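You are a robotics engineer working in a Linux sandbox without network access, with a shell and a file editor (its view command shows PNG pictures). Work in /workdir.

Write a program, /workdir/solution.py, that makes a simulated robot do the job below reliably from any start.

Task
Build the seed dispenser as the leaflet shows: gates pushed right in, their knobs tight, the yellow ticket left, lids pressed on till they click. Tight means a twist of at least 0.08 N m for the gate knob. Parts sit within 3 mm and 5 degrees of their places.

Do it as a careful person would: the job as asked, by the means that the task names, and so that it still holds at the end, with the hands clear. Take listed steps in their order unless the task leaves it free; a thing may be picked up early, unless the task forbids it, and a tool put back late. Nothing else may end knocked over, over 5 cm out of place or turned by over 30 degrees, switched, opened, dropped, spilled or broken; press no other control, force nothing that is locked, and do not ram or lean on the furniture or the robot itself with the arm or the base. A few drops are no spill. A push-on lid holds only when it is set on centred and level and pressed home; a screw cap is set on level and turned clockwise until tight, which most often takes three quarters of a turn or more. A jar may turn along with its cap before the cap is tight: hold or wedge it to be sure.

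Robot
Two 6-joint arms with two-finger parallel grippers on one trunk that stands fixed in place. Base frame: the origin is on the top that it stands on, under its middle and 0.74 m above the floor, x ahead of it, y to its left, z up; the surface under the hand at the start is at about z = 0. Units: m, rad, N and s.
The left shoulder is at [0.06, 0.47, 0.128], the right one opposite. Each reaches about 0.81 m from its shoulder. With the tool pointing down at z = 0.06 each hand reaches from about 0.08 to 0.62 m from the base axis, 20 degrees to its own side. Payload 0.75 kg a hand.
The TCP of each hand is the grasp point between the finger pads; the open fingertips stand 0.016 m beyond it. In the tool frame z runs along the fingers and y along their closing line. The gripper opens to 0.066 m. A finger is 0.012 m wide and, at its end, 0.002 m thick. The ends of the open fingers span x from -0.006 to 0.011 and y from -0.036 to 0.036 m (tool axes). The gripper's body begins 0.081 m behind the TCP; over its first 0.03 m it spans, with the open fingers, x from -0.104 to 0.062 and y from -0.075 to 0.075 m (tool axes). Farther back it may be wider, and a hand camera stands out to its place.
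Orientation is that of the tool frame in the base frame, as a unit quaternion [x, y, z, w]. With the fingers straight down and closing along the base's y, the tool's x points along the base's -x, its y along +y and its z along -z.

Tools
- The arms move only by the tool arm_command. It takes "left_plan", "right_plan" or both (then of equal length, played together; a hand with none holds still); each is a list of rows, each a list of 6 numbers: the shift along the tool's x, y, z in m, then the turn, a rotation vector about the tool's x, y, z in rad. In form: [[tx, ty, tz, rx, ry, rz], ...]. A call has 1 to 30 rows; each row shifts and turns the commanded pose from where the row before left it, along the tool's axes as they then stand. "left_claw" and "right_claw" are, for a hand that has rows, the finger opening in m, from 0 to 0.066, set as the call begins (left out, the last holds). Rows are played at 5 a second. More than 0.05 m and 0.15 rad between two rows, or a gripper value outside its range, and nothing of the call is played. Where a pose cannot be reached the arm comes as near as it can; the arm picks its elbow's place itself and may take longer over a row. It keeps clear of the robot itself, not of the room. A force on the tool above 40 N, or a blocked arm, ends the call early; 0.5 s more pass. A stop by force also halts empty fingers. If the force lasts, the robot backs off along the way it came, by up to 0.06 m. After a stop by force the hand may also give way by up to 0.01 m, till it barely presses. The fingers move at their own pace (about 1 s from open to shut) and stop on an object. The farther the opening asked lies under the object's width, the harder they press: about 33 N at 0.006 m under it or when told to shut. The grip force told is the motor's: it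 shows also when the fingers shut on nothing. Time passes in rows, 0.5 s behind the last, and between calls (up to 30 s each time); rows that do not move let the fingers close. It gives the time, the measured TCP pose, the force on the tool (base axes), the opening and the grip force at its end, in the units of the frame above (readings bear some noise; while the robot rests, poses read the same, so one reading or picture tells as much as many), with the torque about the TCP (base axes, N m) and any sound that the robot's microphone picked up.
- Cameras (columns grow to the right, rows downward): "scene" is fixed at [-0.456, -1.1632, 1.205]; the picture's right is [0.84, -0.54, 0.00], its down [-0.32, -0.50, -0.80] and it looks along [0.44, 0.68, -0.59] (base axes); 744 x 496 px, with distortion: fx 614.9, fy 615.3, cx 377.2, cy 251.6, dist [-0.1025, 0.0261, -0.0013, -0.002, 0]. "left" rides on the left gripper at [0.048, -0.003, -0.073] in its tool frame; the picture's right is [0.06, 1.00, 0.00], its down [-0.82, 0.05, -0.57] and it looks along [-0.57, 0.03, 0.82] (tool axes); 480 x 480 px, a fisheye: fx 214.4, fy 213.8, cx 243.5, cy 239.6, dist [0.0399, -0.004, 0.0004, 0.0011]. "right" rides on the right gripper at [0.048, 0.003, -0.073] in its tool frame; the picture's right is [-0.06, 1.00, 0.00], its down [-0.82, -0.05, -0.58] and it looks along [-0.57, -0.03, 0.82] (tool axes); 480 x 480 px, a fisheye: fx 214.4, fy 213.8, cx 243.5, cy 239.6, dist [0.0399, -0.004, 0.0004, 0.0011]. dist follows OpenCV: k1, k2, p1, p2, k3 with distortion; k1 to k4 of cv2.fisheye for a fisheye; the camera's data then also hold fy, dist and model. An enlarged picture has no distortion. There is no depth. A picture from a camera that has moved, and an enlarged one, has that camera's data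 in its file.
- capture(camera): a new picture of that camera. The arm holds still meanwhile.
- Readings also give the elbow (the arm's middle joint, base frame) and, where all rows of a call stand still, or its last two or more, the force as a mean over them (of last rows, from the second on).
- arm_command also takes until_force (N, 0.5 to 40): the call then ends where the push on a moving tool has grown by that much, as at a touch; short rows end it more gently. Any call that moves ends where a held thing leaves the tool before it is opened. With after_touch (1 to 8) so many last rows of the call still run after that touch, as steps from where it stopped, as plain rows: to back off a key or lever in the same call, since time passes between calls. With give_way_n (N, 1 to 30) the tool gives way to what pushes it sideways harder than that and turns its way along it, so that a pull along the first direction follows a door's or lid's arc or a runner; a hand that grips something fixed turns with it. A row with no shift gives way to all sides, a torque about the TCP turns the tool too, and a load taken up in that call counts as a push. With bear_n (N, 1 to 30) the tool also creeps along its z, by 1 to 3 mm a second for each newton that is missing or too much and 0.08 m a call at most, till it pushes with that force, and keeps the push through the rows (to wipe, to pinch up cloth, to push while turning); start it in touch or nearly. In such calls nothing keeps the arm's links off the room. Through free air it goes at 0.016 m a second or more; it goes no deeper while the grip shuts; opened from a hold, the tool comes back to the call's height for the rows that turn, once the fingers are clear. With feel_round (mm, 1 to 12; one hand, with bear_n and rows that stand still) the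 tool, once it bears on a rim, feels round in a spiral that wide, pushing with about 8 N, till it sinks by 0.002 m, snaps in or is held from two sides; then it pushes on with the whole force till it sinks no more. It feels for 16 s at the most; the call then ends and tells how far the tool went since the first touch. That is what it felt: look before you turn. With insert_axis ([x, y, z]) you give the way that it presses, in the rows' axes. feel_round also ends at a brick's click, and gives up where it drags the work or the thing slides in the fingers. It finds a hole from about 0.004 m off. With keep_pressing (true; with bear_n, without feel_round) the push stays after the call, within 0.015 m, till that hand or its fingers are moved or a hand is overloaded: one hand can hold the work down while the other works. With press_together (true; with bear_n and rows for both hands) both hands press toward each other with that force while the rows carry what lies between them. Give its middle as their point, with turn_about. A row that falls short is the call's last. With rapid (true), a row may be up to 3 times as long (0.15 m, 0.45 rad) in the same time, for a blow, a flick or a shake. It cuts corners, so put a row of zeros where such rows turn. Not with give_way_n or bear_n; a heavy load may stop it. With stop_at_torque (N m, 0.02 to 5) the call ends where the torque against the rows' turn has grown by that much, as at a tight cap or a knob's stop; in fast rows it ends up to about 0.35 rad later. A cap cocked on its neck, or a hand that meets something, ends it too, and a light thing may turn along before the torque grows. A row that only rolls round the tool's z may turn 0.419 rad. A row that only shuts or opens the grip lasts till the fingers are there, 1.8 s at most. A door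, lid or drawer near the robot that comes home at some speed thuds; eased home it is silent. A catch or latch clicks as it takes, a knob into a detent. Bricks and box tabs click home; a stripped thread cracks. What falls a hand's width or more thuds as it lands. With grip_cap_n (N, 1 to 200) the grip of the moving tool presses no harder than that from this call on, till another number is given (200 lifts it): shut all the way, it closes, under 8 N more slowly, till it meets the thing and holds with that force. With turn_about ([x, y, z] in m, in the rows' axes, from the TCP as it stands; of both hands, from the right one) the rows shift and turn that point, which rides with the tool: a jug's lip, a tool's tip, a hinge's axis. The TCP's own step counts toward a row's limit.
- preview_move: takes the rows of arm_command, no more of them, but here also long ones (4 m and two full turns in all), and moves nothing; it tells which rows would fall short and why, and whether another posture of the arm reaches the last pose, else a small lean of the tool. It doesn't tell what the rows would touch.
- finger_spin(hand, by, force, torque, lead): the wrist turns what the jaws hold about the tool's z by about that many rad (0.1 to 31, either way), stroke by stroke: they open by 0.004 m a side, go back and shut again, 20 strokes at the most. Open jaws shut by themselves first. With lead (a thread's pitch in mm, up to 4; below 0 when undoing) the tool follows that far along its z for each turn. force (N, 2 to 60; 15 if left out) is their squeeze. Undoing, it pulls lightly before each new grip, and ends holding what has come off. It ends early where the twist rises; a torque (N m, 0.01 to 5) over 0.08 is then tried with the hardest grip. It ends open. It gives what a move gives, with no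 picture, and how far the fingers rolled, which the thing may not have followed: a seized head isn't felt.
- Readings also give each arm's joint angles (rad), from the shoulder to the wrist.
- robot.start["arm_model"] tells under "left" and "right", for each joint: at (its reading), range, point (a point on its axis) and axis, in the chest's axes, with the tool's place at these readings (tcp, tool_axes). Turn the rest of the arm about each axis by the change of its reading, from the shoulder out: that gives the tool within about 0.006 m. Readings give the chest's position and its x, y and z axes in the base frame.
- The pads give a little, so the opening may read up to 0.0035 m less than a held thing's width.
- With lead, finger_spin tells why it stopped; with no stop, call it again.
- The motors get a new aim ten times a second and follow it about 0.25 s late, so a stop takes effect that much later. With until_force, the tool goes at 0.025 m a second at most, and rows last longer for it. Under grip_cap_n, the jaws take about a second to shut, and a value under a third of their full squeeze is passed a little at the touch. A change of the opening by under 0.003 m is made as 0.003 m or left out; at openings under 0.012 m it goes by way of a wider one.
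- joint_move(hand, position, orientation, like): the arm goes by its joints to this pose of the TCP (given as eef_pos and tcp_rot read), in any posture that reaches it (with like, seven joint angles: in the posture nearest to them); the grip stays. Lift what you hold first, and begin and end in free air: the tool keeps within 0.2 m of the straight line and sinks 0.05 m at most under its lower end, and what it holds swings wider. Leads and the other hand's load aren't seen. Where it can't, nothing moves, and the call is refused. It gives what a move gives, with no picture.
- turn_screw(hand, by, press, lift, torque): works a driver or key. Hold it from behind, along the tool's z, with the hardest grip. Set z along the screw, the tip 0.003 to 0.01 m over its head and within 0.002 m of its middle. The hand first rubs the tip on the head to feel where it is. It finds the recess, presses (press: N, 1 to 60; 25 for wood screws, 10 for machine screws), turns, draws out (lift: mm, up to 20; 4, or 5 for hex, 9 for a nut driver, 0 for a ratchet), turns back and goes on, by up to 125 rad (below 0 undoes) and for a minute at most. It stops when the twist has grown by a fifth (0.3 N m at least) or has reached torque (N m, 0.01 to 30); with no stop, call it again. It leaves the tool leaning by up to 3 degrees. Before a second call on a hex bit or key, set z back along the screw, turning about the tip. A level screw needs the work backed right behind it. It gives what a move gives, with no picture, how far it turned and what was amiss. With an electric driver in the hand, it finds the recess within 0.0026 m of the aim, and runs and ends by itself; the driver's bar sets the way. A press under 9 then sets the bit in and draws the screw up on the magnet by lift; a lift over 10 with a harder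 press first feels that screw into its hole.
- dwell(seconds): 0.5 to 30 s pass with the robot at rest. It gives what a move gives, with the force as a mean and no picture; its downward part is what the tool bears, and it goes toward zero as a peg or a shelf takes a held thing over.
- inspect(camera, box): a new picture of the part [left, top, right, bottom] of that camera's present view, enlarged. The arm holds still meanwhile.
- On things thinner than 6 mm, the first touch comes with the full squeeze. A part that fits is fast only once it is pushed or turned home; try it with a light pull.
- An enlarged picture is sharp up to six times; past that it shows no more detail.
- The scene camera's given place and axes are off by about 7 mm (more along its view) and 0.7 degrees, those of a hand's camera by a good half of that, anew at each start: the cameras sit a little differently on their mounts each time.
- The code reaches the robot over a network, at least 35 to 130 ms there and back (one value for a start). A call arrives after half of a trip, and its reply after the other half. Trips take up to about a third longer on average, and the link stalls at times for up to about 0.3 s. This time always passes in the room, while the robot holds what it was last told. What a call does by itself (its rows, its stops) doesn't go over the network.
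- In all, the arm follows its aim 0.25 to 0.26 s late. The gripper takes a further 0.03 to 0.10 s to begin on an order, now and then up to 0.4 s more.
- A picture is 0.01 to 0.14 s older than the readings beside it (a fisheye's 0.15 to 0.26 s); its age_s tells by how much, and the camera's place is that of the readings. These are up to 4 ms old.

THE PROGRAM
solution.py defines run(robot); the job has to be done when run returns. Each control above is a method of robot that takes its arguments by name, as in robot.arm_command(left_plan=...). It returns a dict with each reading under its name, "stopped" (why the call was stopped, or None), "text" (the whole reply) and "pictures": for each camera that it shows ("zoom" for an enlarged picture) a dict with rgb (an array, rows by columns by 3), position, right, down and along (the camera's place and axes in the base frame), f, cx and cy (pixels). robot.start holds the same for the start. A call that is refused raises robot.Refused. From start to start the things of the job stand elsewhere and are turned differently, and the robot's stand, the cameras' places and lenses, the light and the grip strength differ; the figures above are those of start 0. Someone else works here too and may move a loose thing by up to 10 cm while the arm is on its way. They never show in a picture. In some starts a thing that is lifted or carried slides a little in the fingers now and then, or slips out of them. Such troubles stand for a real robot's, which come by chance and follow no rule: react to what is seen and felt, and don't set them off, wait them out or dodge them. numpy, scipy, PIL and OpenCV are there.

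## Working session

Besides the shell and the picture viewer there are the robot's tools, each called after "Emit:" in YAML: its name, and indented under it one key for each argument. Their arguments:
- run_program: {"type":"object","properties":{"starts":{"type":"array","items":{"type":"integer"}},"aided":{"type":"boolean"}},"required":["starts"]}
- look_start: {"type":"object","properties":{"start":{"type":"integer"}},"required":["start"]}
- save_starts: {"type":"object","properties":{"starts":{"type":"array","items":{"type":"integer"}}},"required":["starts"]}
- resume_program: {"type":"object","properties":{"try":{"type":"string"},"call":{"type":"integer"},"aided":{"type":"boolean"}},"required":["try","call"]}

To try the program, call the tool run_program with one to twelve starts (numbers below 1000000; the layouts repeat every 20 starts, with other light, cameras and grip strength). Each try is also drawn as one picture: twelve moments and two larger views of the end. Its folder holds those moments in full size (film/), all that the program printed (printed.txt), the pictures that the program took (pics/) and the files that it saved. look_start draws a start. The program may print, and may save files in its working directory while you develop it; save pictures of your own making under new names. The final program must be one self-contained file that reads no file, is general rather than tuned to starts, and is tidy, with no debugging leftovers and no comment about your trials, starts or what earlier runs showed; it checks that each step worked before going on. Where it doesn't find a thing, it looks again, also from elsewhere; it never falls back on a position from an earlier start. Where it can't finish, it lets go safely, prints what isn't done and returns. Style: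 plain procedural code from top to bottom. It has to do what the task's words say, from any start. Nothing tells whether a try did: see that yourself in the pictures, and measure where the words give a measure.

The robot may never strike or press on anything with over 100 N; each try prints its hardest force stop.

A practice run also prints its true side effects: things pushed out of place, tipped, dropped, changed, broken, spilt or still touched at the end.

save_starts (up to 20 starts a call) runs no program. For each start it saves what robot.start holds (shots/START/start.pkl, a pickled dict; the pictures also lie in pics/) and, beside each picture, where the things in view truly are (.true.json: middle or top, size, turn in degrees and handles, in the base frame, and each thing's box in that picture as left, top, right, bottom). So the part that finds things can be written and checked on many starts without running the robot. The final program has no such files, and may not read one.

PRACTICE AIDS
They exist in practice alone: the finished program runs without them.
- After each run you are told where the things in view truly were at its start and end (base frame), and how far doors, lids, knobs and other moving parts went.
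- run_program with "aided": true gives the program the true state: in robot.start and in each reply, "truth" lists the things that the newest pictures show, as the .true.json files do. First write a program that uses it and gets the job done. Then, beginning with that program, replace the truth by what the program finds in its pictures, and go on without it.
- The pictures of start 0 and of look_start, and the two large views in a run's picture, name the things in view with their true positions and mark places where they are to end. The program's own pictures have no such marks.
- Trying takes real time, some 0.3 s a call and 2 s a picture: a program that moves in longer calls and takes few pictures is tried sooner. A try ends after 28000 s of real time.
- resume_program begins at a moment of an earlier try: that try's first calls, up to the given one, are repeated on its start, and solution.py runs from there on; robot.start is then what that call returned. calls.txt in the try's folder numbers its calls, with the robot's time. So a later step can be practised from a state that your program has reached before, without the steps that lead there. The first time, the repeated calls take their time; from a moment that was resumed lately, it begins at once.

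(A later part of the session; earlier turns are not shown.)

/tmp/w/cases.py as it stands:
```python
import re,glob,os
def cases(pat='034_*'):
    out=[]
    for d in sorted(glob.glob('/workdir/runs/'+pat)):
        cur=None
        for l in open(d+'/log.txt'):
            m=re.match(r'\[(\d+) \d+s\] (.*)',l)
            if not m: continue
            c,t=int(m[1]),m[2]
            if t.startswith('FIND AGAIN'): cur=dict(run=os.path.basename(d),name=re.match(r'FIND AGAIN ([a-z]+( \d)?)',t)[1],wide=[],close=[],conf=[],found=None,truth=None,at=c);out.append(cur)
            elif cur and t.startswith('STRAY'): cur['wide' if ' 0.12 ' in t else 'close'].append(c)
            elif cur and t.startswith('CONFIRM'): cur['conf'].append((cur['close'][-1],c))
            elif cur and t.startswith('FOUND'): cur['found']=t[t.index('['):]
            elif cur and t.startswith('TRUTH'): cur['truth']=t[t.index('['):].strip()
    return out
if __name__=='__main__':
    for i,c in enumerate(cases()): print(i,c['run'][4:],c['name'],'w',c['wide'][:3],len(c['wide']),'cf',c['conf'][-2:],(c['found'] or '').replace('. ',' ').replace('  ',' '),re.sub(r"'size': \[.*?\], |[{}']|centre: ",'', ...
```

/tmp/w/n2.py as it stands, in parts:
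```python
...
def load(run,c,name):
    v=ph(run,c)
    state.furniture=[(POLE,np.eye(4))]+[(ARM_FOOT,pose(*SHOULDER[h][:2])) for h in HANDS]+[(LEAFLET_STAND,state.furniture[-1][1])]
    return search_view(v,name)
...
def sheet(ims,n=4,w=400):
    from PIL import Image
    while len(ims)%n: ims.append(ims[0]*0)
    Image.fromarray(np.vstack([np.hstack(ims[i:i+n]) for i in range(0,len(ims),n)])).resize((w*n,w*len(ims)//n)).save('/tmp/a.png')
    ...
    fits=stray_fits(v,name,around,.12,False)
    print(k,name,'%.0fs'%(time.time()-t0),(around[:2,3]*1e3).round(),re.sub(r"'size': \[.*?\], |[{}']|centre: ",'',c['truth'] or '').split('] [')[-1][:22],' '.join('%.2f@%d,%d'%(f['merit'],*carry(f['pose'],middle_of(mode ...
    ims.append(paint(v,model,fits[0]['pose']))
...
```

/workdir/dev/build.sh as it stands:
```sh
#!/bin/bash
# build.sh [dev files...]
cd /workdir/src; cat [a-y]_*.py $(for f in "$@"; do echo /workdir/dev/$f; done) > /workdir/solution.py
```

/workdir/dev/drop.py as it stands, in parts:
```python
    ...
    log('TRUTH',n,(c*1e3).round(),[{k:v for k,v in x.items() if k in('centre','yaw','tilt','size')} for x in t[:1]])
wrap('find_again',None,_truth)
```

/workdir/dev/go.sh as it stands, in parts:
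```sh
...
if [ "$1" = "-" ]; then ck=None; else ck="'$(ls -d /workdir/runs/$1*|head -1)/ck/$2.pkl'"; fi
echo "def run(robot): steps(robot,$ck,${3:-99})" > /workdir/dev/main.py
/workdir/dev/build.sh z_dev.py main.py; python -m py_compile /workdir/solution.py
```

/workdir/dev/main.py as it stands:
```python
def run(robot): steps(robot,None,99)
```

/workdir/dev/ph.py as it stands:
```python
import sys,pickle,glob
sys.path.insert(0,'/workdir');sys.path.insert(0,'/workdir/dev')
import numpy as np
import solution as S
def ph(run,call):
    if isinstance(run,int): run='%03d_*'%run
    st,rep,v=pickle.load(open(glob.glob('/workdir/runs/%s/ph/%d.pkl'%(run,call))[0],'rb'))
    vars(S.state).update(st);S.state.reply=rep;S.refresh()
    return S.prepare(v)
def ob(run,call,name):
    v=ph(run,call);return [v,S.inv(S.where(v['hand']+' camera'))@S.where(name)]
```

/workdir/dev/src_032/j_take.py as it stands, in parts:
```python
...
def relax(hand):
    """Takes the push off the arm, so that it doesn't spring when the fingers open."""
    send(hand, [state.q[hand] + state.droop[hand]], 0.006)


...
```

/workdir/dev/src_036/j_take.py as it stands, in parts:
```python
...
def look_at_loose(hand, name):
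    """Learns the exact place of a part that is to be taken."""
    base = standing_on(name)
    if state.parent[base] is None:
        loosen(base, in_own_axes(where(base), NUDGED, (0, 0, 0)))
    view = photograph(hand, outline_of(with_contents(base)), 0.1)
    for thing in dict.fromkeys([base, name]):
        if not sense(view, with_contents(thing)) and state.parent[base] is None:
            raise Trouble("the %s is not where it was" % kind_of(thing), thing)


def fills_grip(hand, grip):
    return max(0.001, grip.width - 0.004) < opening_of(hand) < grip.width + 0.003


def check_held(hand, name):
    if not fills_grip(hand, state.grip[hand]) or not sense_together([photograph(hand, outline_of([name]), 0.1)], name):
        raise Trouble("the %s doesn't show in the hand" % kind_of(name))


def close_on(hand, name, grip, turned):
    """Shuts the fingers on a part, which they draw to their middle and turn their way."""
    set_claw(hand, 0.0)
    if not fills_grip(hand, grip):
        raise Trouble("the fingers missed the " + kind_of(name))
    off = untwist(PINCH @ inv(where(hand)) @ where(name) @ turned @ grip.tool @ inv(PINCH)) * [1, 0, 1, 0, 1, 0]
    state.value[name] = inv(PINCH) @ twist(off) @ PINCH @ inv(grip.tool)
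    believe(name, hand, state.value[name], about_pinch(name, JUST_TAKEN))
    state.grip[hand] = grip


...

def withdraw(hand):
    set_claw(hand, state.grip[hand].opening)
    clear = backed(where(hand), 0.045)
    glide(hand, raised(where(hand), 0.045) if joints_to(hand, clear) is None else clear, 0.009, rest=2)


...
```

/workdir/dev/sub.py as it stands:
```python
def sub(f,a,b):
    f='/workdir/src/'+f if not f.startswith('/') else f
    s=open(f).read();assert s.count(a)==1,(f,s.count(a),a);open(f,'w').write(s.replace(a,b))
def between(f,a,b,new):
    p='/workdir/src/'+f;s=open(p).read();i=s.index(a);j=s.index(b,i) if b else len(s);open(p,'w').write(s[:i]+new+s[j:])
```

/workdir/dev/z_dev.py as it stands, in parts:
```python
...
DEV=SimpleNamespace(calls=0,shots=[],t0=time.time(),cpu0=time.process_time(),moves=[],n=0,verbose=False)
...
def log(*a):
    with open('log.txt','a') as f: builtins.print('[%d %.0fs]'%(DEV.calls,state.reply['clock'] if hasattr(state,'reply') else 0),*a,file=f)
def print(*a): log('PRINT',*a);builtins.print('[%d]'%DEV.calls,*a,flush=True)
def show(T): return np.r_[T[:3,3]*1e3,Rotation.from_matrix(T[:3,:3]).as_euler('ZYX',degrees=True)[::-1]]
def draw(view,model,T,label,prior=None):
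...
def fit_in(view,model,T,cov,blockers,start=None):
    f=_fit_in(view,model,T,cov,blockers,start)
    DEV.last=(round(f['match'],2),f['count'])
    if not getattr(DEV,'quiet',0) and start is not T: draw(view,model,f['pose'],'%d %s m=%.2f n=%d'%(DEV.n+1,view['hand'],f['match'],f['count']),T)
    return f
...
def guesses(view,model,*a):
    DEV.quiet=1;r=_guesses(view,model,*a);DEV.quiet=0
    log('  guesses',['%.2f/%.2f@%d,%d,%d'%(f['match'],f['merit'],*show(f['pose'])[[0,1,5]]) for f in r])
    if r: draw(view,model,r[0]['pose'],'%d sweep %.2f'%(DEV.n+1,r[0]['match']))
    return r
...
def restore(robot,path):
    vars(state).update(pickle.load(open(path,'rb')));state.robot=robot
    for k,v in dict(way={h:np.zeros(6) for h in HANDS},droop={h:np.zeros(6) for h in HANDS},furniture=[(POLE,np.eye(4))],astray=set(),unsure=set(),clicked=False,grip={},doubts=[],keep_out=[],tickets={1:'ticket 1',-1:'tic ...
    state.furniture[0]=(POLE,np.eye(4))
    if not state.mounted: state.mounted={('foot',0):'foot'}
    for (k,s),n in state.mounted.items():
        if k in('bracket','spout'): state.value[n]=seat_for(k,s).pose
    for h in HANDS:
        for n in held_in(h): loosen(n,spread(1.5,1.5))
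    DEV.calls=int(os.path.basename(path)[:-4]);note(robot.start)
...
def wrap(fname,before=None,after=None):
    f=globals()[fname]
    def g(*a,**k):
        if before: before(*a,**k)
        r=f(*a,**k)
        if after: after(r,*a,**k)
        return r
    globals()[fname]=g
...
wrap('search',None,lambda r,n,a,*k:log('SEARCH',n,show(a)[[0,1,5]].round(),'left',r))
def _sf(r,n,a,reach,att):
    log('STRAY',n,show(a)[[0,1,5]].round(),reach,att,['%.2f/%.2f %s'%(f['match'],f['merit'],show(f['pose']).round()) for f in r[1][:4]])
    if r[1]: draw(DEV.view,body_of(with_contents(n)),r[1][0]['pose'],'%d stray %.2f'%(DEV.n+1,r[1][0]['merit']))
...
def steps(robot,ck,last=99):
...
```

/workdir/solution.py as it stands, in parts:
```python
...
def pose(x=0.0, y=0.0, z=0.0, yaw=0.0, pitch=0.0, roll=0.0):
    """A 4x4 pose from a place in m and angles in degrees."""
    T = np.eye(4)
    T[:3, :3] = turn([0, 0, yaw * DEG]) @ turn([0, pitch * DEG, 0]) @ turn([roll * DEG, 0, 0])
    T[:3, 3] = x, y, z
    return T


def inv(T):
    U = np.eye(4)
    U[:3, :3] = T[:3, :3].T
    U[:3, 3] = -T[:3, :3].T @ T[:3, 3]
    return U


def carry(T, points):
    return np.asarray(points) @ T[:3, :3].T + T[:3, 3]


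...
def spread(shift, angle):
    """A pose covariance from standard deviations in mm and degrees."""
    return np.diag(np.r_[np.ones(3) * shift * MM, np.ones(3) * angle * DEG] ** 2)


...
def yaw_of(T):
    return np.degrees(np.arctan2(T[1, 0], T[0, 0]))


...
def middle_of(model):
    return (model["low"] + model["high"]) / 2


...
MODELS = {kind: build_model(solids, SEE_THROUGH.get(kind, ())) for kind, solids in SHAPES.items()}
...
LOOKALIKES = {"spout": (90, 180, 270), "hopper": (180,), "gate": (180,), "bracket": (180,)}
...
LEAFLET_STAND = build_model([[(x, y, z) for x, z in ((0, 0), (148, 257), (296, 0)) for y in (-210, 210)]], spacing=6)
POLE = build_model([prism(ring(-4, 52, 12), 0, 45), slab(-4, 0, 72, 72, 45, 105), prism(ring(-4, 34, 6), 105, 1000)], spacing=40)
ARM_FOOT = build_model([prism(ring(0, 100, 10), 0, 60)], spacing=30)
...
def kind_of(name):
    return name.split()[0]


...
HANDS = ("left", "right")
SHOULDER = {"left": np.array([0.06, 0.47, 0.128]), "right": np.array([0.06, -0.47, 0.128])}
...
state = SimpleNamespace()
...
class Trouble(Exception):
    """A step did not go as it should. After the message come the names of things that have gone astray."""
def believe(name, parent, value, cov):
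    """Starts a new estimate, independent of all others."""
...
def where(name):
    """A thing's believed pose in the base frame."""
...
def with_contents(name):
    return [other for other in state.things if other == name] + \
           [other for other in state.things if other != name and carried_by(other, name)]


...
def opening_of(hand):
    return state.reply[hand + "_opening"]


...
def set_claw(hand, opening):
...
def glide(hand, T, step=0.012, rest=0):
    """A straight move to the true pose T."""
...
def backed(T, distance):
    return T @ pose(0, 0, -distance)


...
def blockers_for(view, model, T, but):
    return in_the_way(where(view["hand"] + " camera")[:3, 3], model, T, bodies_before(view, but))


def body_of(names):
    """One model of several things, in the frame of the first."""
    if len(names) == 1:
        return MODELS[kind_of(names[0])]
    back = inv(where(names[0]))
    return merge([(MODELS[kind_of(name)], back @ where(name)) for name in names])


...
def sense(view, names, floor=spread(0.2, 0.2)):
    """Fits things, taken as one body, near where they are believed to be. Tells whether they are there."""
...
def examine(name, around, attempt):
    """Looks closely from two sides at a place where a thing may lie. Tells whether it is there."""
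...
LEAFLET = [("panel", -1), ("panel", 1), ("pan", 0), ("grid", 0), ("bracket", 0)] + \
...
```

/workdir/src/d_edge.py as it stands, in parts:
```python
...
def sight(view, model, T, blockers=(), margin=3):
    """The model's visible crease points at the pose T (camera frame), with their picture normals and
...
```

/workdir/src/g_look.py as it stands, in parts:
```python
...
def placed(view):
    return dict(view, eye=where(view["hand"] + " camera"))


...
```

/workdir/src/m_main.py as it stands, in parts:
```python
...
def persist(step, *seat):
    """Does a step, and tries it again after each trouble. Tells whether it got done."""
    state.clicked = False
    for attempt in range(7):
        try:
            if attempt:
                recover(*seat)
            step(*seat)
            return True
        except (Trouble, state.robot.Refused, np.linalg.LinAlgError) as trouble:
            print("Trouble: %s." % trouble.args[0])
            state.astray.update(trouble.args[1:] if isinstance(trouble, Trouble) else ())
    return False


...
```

View /tmp/a.png

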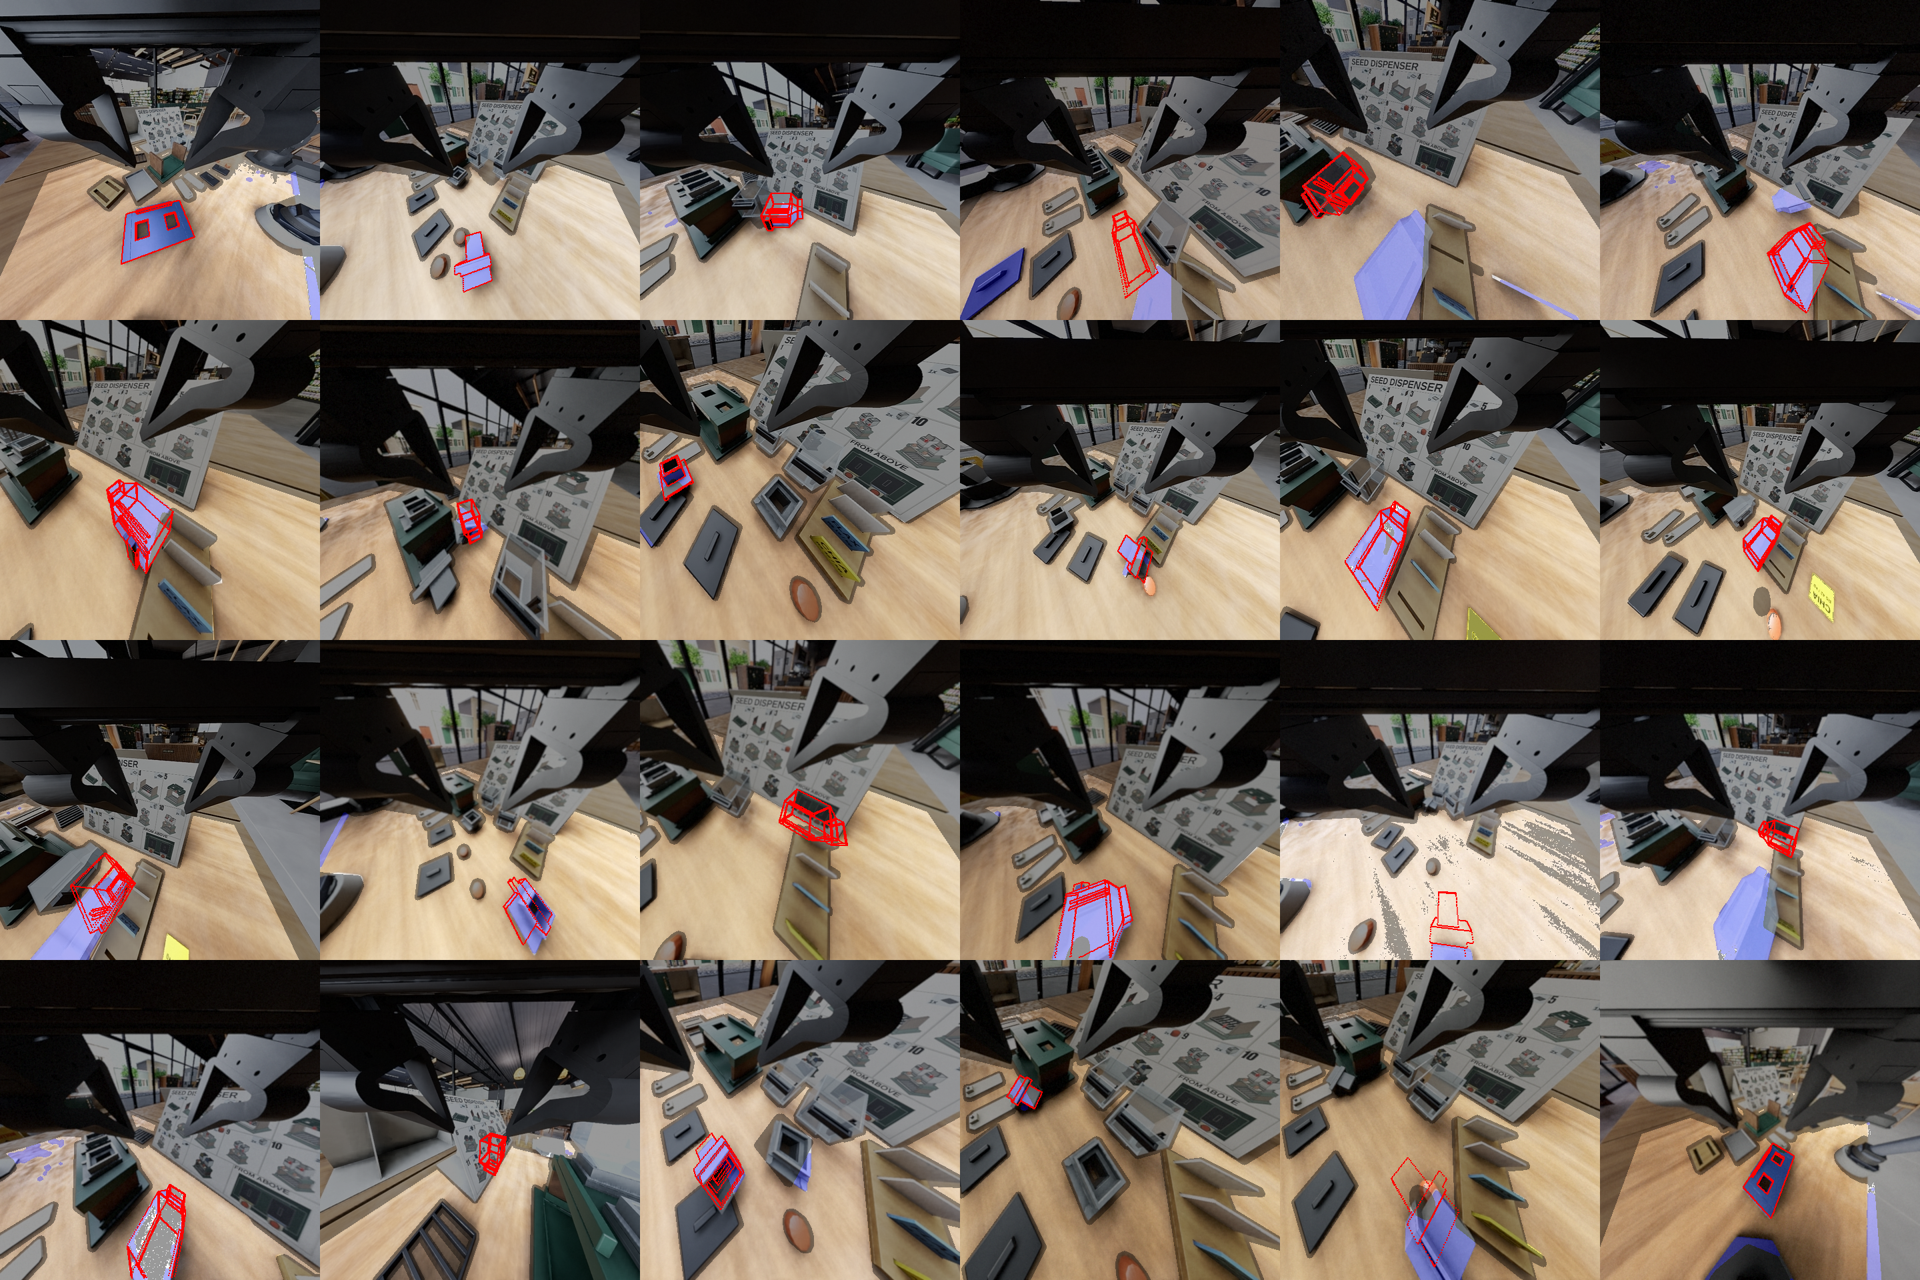

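```bash
cd /workdir; python - <<'E'
import sys;sys.path.insert(0,'dev')
from sub import *
sub('j_take.py','''    if not fills_grip(hand, grip):
        raise Trouble("the fingers missed the " + kind_of(name))
''','''    if not fills_grip(hand, grip):
        grip.cost += 2
        raise Trouble("the fingers missed the " + kind_of(name), *([name] if state.parent[name] is None else []))
''')
sub('j_take.py','''            raise Trouble("the %s is not where it was" % kind_of(thing), thing)

''','''            raise Trouble("the %s is not where it was" % kind_of(thing), thing)
    return view


def check_facing(view, name):
    """Makes sure which way a part faces that looks much the same from several sides."""
    model, T, cov = MODELS[kind_of(name)], where(name), spread(1, 1)
    fits = [fit_in(view, model, T @ pose(yaw=yaw), cov, blockers_for(view, model, T, [name]))
            for yaw in (0, *LOOKALIKES.get(kind_of(name), ()))]
    best = max(fits, key=lambda found: found["match"])
    if best["match"] > fits[0]["match"] + 0.03:
        believe(name, None, best["pose"], spread(1.5, 1.5))

''')
sub('j_take.py','''    withdraw(hand)
    look_at_loose(hand, name)
''','''    withdraw(hand)
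    check_facing(look_at_loose(hand, name), name)
''')
sub('m_main.py','for attempt in range(7):','for attempt in range(9):')
s=open('dev/z_dev.py').read()
i=s.index('def _sf(');j=s.index("wrap('find_again'")
s=s[:i]+'''def _sf(r,v,n,a,reach,lean):
    m=body_of(with_contents(n))
    log('STRAY #%d'%(DEV.n+1),n,show(a)[[0,1,5]].round(),reach,['%.2f/%.2f %s %s'%(f['match'],f['merit'],(carry(f['pose'],middle_of(m))*1e3).round(),show(f['pose'])[3:].round()) for f in r[:3]])
    if r: draw(dict(v,eye0=v['eye']),m,r[0]['pose'],'%d stray %.2f'%(DEV.n+1,r[0]['merit']))
wrap('examine',None,lambda r,*a:log('EXAMINE',r))
wrap('stray_fits',None,_sf)
wrap('check_facing',lambda v,n:setattr(DEV,'was',where(n)),lambda r,v,n:log('  FACING turned',show(inv(DEV.was)@where(n)).round()) if DEV.was is not where(n) and np.abs(DEV.was-where(n)).max()>1e-6 else 0)
wrap('push_gate',lambda s:(log('PUSH GATE',s.side),setattr(DEV,'verbose',False)))
'''+s[j:]
s=s.replace("['%.2f/%.2f@%d,%d,%d'%(f['match'],f['merit'],*show","['%.2f@%d,%d,%d'%(f['match'],*show")
s=s.replace("    state.furniture[0]=(POLE,np.eye(4))\n","    state.furniture=[(POLE,np.eye(4))]+[(ARM_FOOT,pose(*SHOULDER[h][:2])) for h in HANDS]+[(LEAFLET_STAND,U) for m,U in state.furniture[1:] if m['high'][0]>.25]\n")
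open('dev/z_dev.py','w').write(s)
open('dev/drop.py','w').write('''
DEV.dropped=set();DEV.armed=None;DEV.rng=None
def rng():
    if DEV.rng is None: DEV.rng=np.random.default_rng(int(abs(where('foot')[0,3])*1e6))
    return DEV.rng
def _arm(r,hand,name,*a):
    DEV.armed=None
    if name not in DEV.dropped and rng().random()<DROP.get(kind_of(name),0): DEV.armed=(hand,name)
wrap('take',None,_arm)
_send1=send
def send(hand,path,step=0.025,rest=0,claw=None):
    if DEV.armed and DEV.armed[0]==hand and step==0.035:
        name=DEV.armed[1];DEV.armed=None
        k=int(rng().integers(3,8))
        if len(path)>k+1 and state.parent[name]==hand:
            DEV.dropped.add(name)
            _send1(hand,path[:k],step);_send1(hand,path[k:k+2],step,2,min(.066,opening_of(hand)+.01))
            log('DROPPED',name,'from',show(where(name)).round(),'opening',opening_of(hand))
            glide(hand,backed(where(hand),.03));set_claw(hand,0.0)
            raise Trouble('forced drop of '+name)
    return _send1(hand,path,step,rest,claw)
NAMES={'foot':'dispenser foot','bracket':'bin bracket','pan':'spill pan','grid':'spill grid','panel':'side panel','spout':'spout housing','gate':'slide gate','hopper':'seed hopper','pane':'hopper pane','ticket':'ticket'}
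def truth_of(n):
    t=state.robot.capture(camera='scene').get('truth',[]);c=carry(where(n),middle_of(MODELS[kind_of(n)]))
    return c,sorted([x for x in t if 'centre' in x and x['name'].endswith(NAMES.get(kind_of(n),'?'))],key=lambda x:np.linalg.norm(np.array(x['centre'])-c))
def _truth(r,n):
    c,t=truth_of(n)
    log('TRUTH',n,(c*1e3).round(),'tilt %d'%np.degrees(np.arccos(where(n)[2,2].clip(-1,1))),'yaw %d'%(yaw_of(where(n))-90),[{k:v for k,v in x.items() if k in('centre','yaw','tilt')} for x in t[:1]])
wrap('find_again',None,_truth)
def _pull(r,h,n,s):
    d=rng().uniform(0,.008);log('PULL %.1f'%(d*1e3));glide(h,pose(-d)@where(h),.003,rest=1);relax(h);state.value[s.holder]=pose(-d/2)@state.value[s.holder]
wrap('screw_on',None,_pull)
def _gt(s):
    g=state.mounted['gate',s.side];a,b=truth_of(g)[1],truth_of(s.holder)[1]
    if a and b: log('GATE TRUTH out %.1f'%(1e3*(np.subtract(b[0]['centre'],a[0]['centre'])@where(s.holder)[:3,0])-22))
_pg=push_gate
def push_gate(s):
    if s.side==1 and ('lid',1) not in state.mounted: return
    _gt(s);_pg(s);_gt(s)
''')
open('dev/main.py','w').write('''DROP=dict(pan=.3,grid=.3,bracket=.4,spout=.55,gate=.3,knob=.15,hopper=.35,lid=.15)
def run(robot): steps(robot,None,[s for s in LEAFLET if s not in (('pane',-1),('pane',1),('ticket',-1))])
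''')
E
dev/build.sh z_dev.py drop.py main.py; python -m py_compile solution.py; grep -n "def _truth" -B2 -A2 solution.py | head; cat > dev/unused.py <<'E'
import ast,sys,builtins
t=ast.parse(open('/workdir/solution.py').read())
defs={n.name for n in t.body if isinstance(n,(ast.FunctionDef,ast.ClassDef))}|{x.id for n in t.body if isinstance(n,ast.Assign) for tt in n.targets for x in ast.walk(tt) if isinstance(x,ast.Name) and isinstance(x.ctx,ast.Store)}|{a.asname or a.name for n in t.body if isinstance(n,(ast.Import,ast.ImportFrom)) for a in n.names}
used={x.id for x in ast.walk(t) if isinstance(x,ast.Name) and isinstance(x.ctx,ast.Load)}
print('unused',sorted(defs-used-{'run'}))
for f in t.body:
    if isinstance(f,ast.FunctionDef):
        loc={x.id for x in ast.walk(f) if isinstance(x,ast.Name) and not isinstance(x.ctx,ast.Load)}|{x.arg for x in ast.walk(f) if isinstance(x,ast.arg)}|{x.name for x in ast.walk(f) if isinstance(x,(ast.FunctionDef,ast.ExceptHandler))}|{a.asname or a.name for n in ast.walk(f) if isinstance(n,(ast.Import,ast.ImportFrom)) for a in n.names}
        u={x.id for x in ast.walk(f) if isinstance(x,ast.Name) and isinstance(x.ctx,ast.Load)}
        bad=u-loc-defs-set(dir(builtins))
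        if bad: print('undefined in',f.name,bad)
E
python dev/unused.py
```

```text
2590-    t=state.robot.capture(camera='scene').get('truth',[]);c=carry(where(n),middle_of(MODELS[kind_of(n)]))
2591-    return c,sorted([x for x in t if 'centre' in x and x['name'].endswith(NAMES.get(kind_of(n),'?'))],key=lambda x:np.linalg.norm(np.array(x['centre'])-c))
2592:def _truth(r,n):
2593-    c,t=truth_of(n)
2594-    log('TRUTH',n,(c*1e3).round(),'tilt %d'%np.degrees(np.arccos(where(n)[2,2].clip(-1,1))),'yaw %d'%(yaw_of(where(n))-90),[{k:v for k,v in x.items() if k in('centre','yaw','tilt')} for x in t[:1]])
unused ['_start_beliefs', '_survey', 'report']
```

```bash
cd /workdir; cp solution.py /tmp/w/drop_build.py; dev/build.sh; cat > /tmp/w/n3.py <<'E'
from n2 import *
C=cases()
for k in map(int,sys.argv[1:]):
    c=C[k];name=c['name'];a,b=c['conf'][-1];model=MODELS[kind_of(name)]
    ph(c['run'],a);at=carry(where(name),middle_of(model));t0=time.time()
    S.look_near=lambda *x:load(c['run'],a,name);S.look_from_aside=lambda *x:load(c['run'],b,name)
    r=S.examine(name,pose(*at[:2]),0);T=where(name)
    print(k,name,r,'%.0fs'%(time.time()-t0),(carry(T,middle_of(model))*1e3).round(),'tilt %.0f'%np.degrees(np.arccos(T[2,2].clip(-1,1))),show(T)[3:].round(),re.sub(r"'size': \[.*?\], |[{}']|centre: ",'',c['truth'] or '').split('] [')[-1][:60],flush=True)
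E
cat > /tmp/w/n4.py <<'E'
from n2 import *
import glob
res={}
for d in sorted(glob.glob('/workdir/runs/036_*')):
    L=open(d+'/log.txt').read().split('\n');calls=sorted(int(f.split('/')[-1][:-4]) for f in glob.glob(d+'/ph/*.pkl'))
    for l in L:
        m=re.match(r'\[(\d+) \d+s\] PUT \w+ (\w+ \d)',l)
        if m and kind_of(m[2]) in LOOKALIKES:
            name=m[2]
            for c in calls:
                if c>int(m[1]):
                    v=ph(d.split('/')[-1],c)
                    if state.parent[name] is None: break
            sense(v,[name]);model,T=MODELS[kind_of(name)],where(name)
            f=[fit_in(v,model,T@pose(yaw=y),spread(1,1),blockers_for(v,model,T,[name]))['match'] for y in (0,*LOOKALIKES[kind_of(name)])]
            res.setdefault(kind_of(name),[]).append('%.2f/%.2f'%(f[0],max(f[1:])))
for k,r in res.items(): print(k,' '.join(r))
E
cd /tmp/w; (python n3.py 0 9 43 76 57 59 65 31 87 4 56 77 > o1.txt 2>&1 &) ; python n4.py; sleep 100; cat o1.txt
```

```text
spout 0.63/0.60 0.61/0.60 0.60/0.59 0.62/0.61 0.56/0.55
hopper 0.58/0.36 0.58/0.38 0.60/0.34 0.56/0.38 0.56/0.35 0.64/0.40 0.53/0.37 0.54/0.32 0.49/0.27
0 bracket True 12s [243. 315.  24.] tilt 0 [  0.   0. -25.] centre: [0.241, 0.314, 0.024], yaw: -114.0, tilt: 0]
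9 spout 1 True 12s [353. -87.  31.] tilt 74 [-1. 74. -4.] centre: [0.358, -0.081, 0.031], yaw: -92.0, tilt: 74]
43 spout 1 True 13s [ 343. -209.   31.] tilt 66 [ 66. -15.  10.] centre: [0.341, -0.211, 0.031], yaw: -52.0, tilt: 66]
76 spout 2 True 14s [262. -88.  31.] tilt 45 [  2. -45.  99.] centre: [0.264, -0.088, 0.031], yaw: 10.0, tilt: 44]
57 spout 1 True 13s [ 318. -308.   30.] tilt 177 [-177.   -0.  -11.] centre: [0.319, -0.309, 0.032], yaw: 80.0, tilt: 180]
59 hopper 1 True 18s [ 272. -197.   57.] tilt 180 [ 180.    0. -149.] ]
65 spout 1 True 14s [ 218. -325.   33.] tilt 179 [179.   1. -52.] centre: [0.21, -0.326, 0.032], yaw: 37.0, tilt: 180]
31 hopper 2 False 7s [ 605. -212.   56.] tilt 91 [ 91.   5. 178.] centre: [0.526, -0.249, 0.037], yaw: -92.0, tilt: 4]
```

```bash
cd /tmp/w; cat o1.txt | tail -4; cat > n4.py <<'E'
from n2 import *
import glob
ims=[]
for d in sorted(glob.glob('/workdir/runs/03[56]_*')):
    L=open(d+'/log.txt').read().split('\n');calls=sorted(int(f.split('/')[-1][:-4]) for f in glob.glob(d+'/ph/*.pkl'))
    for l in L:
        m=re.match(r'\[(\d+) \d+s\] PUT \w+ (spout \d)',l)
        if m:
            name=m[2]
            for c in calls:
                if c>int(m[1]):
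                    v=ph(d.split('/')[-1],c)
                    if state.parent[name] is None: break
            sense(v,[name]);model,T=MODELS[kind_of(name)],where(name)
            f=[fit_in(v,model,T@pose(yaw=y),spread(1,1),blockers_for(v,model,T@pose(yaw=y),[name]),T@pose(yaw=y)) for y in (0,*LOOKALIKES[kind_of(name)])]
            print(' '.join('%.2f/%d/%.0f'%(x['match'],x['count'],x['count']*(x['match']-.25)) for x in f))
            im=(255*(v['rgb']/255.)**.6).astype(np.uint8)
            for x,y in np.round(sight(v,model,inv(placed(v)['eye'])@T)['uv']).astype(int): im[y,x]=(255,0,0)
            ims.append(im[::-1,::-1])
sheet(ims[:4],4,480)
E
python n4.py
```

```text
65 spout 1 True 14s [ 218. -325.   33.] tilt 179 [179.   1. -52.] centre: [0.21, -0.326, 0.032], yaw: 37.0, tilt: 180]
31 hopper 2 False 7s [ 605. -212.   56.] tilt 91 [ 91.   5. 178.] centre: [0.526, -0.249, 0.037], yaw: -92.0, tilt: 4]
87 spout 1 False 6s [ 588. -142.   44.] tilt 174 [179.   6.  10.] centre: [0.321, -0.199, 0.038], yaw: 93.0, tilt: 110]
4 hopper 1 False 7s [ 581. -217.   64.] tilt 89 [-69.  88. 120.] centre: [0.489, -0.25, 0.037], yaw: -86.0, tilt: 2]
0.59/767/262 0.54/732/215 0.56/707/219 0.54/732/212
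0.64/764/294 0.59/729/245 0.62/704/259 0.58/729/241
0.62/723/268 0.52/707/194 0.57/651/209 0.52/709/195
0.52/748/203 0.46/710/147 0.50/648/160 0.45/710/145
0.53/765/212 0.48/730/170 0.52/705/191 0.48/730/171
0.52/762/204 0.46/727/156 0.52/704/188 0.46/727/156
0.60/764/267 0.54/729/214 0.58/682/226 0.54/729/211
0.64/764/298 0.59/729/245 0.61/704/251 0.58/729/239
0.66/764/315 0.60/729/257 0.65/702/282 0.60/729/257
0.66/739/306 0.61/704/251 0.66/679/277 0.61/704/253
0.63/740/284 0.58/702/232 0.60/680/237 0.58/705/233
0.61/740/266 0.55/705/212 0.59/680/234 0.55/705/210
0.60/740/258 0.55/702/210 0.59/655/222 0.55/705/208
0.62/764/281 0.57/729/233 0.61/676/245 0.57/729/233
0.56/740/230 0.51/702/182 0.55/680/206 0.51/705/185
```

View /tmp/a.png

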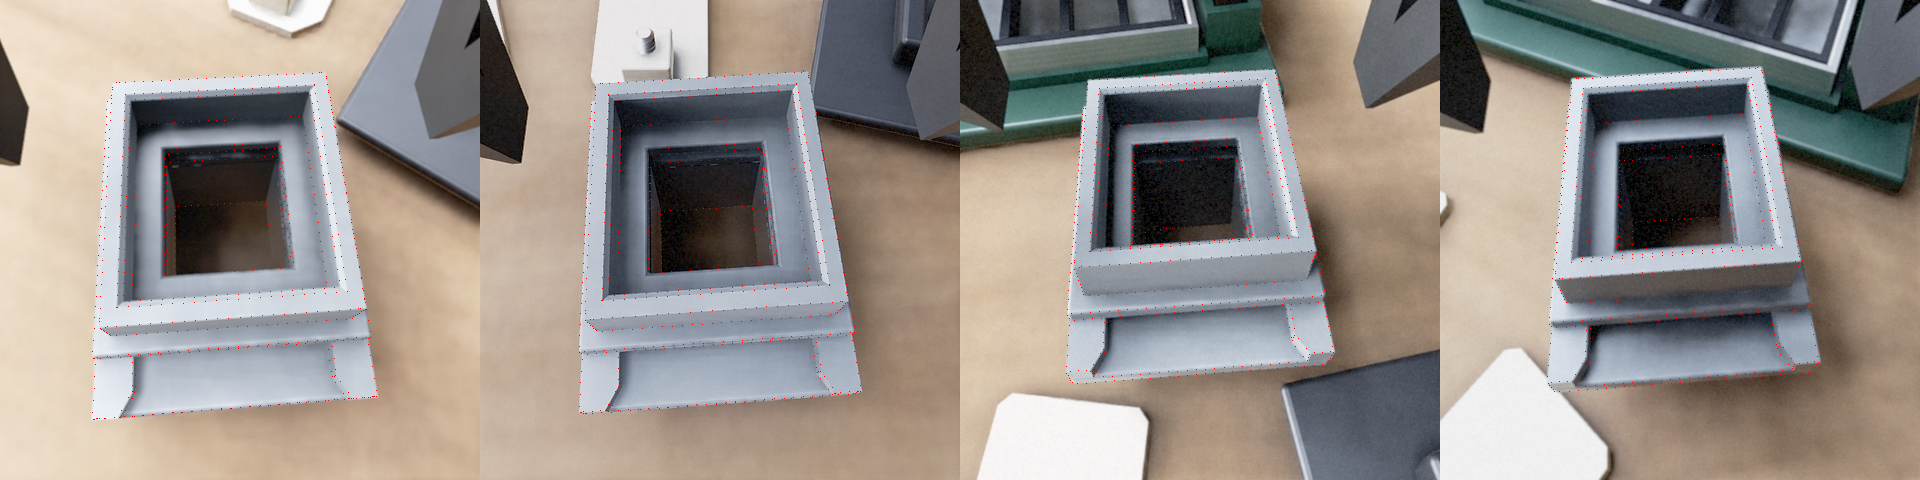

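```bash
cd /workdir; python - <<'E'
import sys;sys.path.insert(0,'dev')
from sub import *
between('j_take.py','def check_facing','def fills_grip','''def check_facing(view, name):
    """Makes sure which way a part faces that looks much the same from several sides."""
    model, poses = MODELS[kind_of(name)], [where(name) @ pose(yaw=yaw) for yaw in (0, *LOOKALIKES.get(kind_of(name), ()))]
    fits = [fit_in(view, model, T, spread(1, 1), blockers_for(view, model, T, [name]), T) for T in poses]
    evidence = [found["count"] * (found["match"] - 0.25) for found in fits]
    if max(evidence) > evidence[0] + 12:
        believe(name, None, fits[np.argmax(evidence)]["pose"], spread(1.5, 1.5))


''')
E
dev/build.sh z_dev.py drop.py main.py; python dev/unused.py
```

```text
unused ['_start_beliefs', '_survey', 'report']
```

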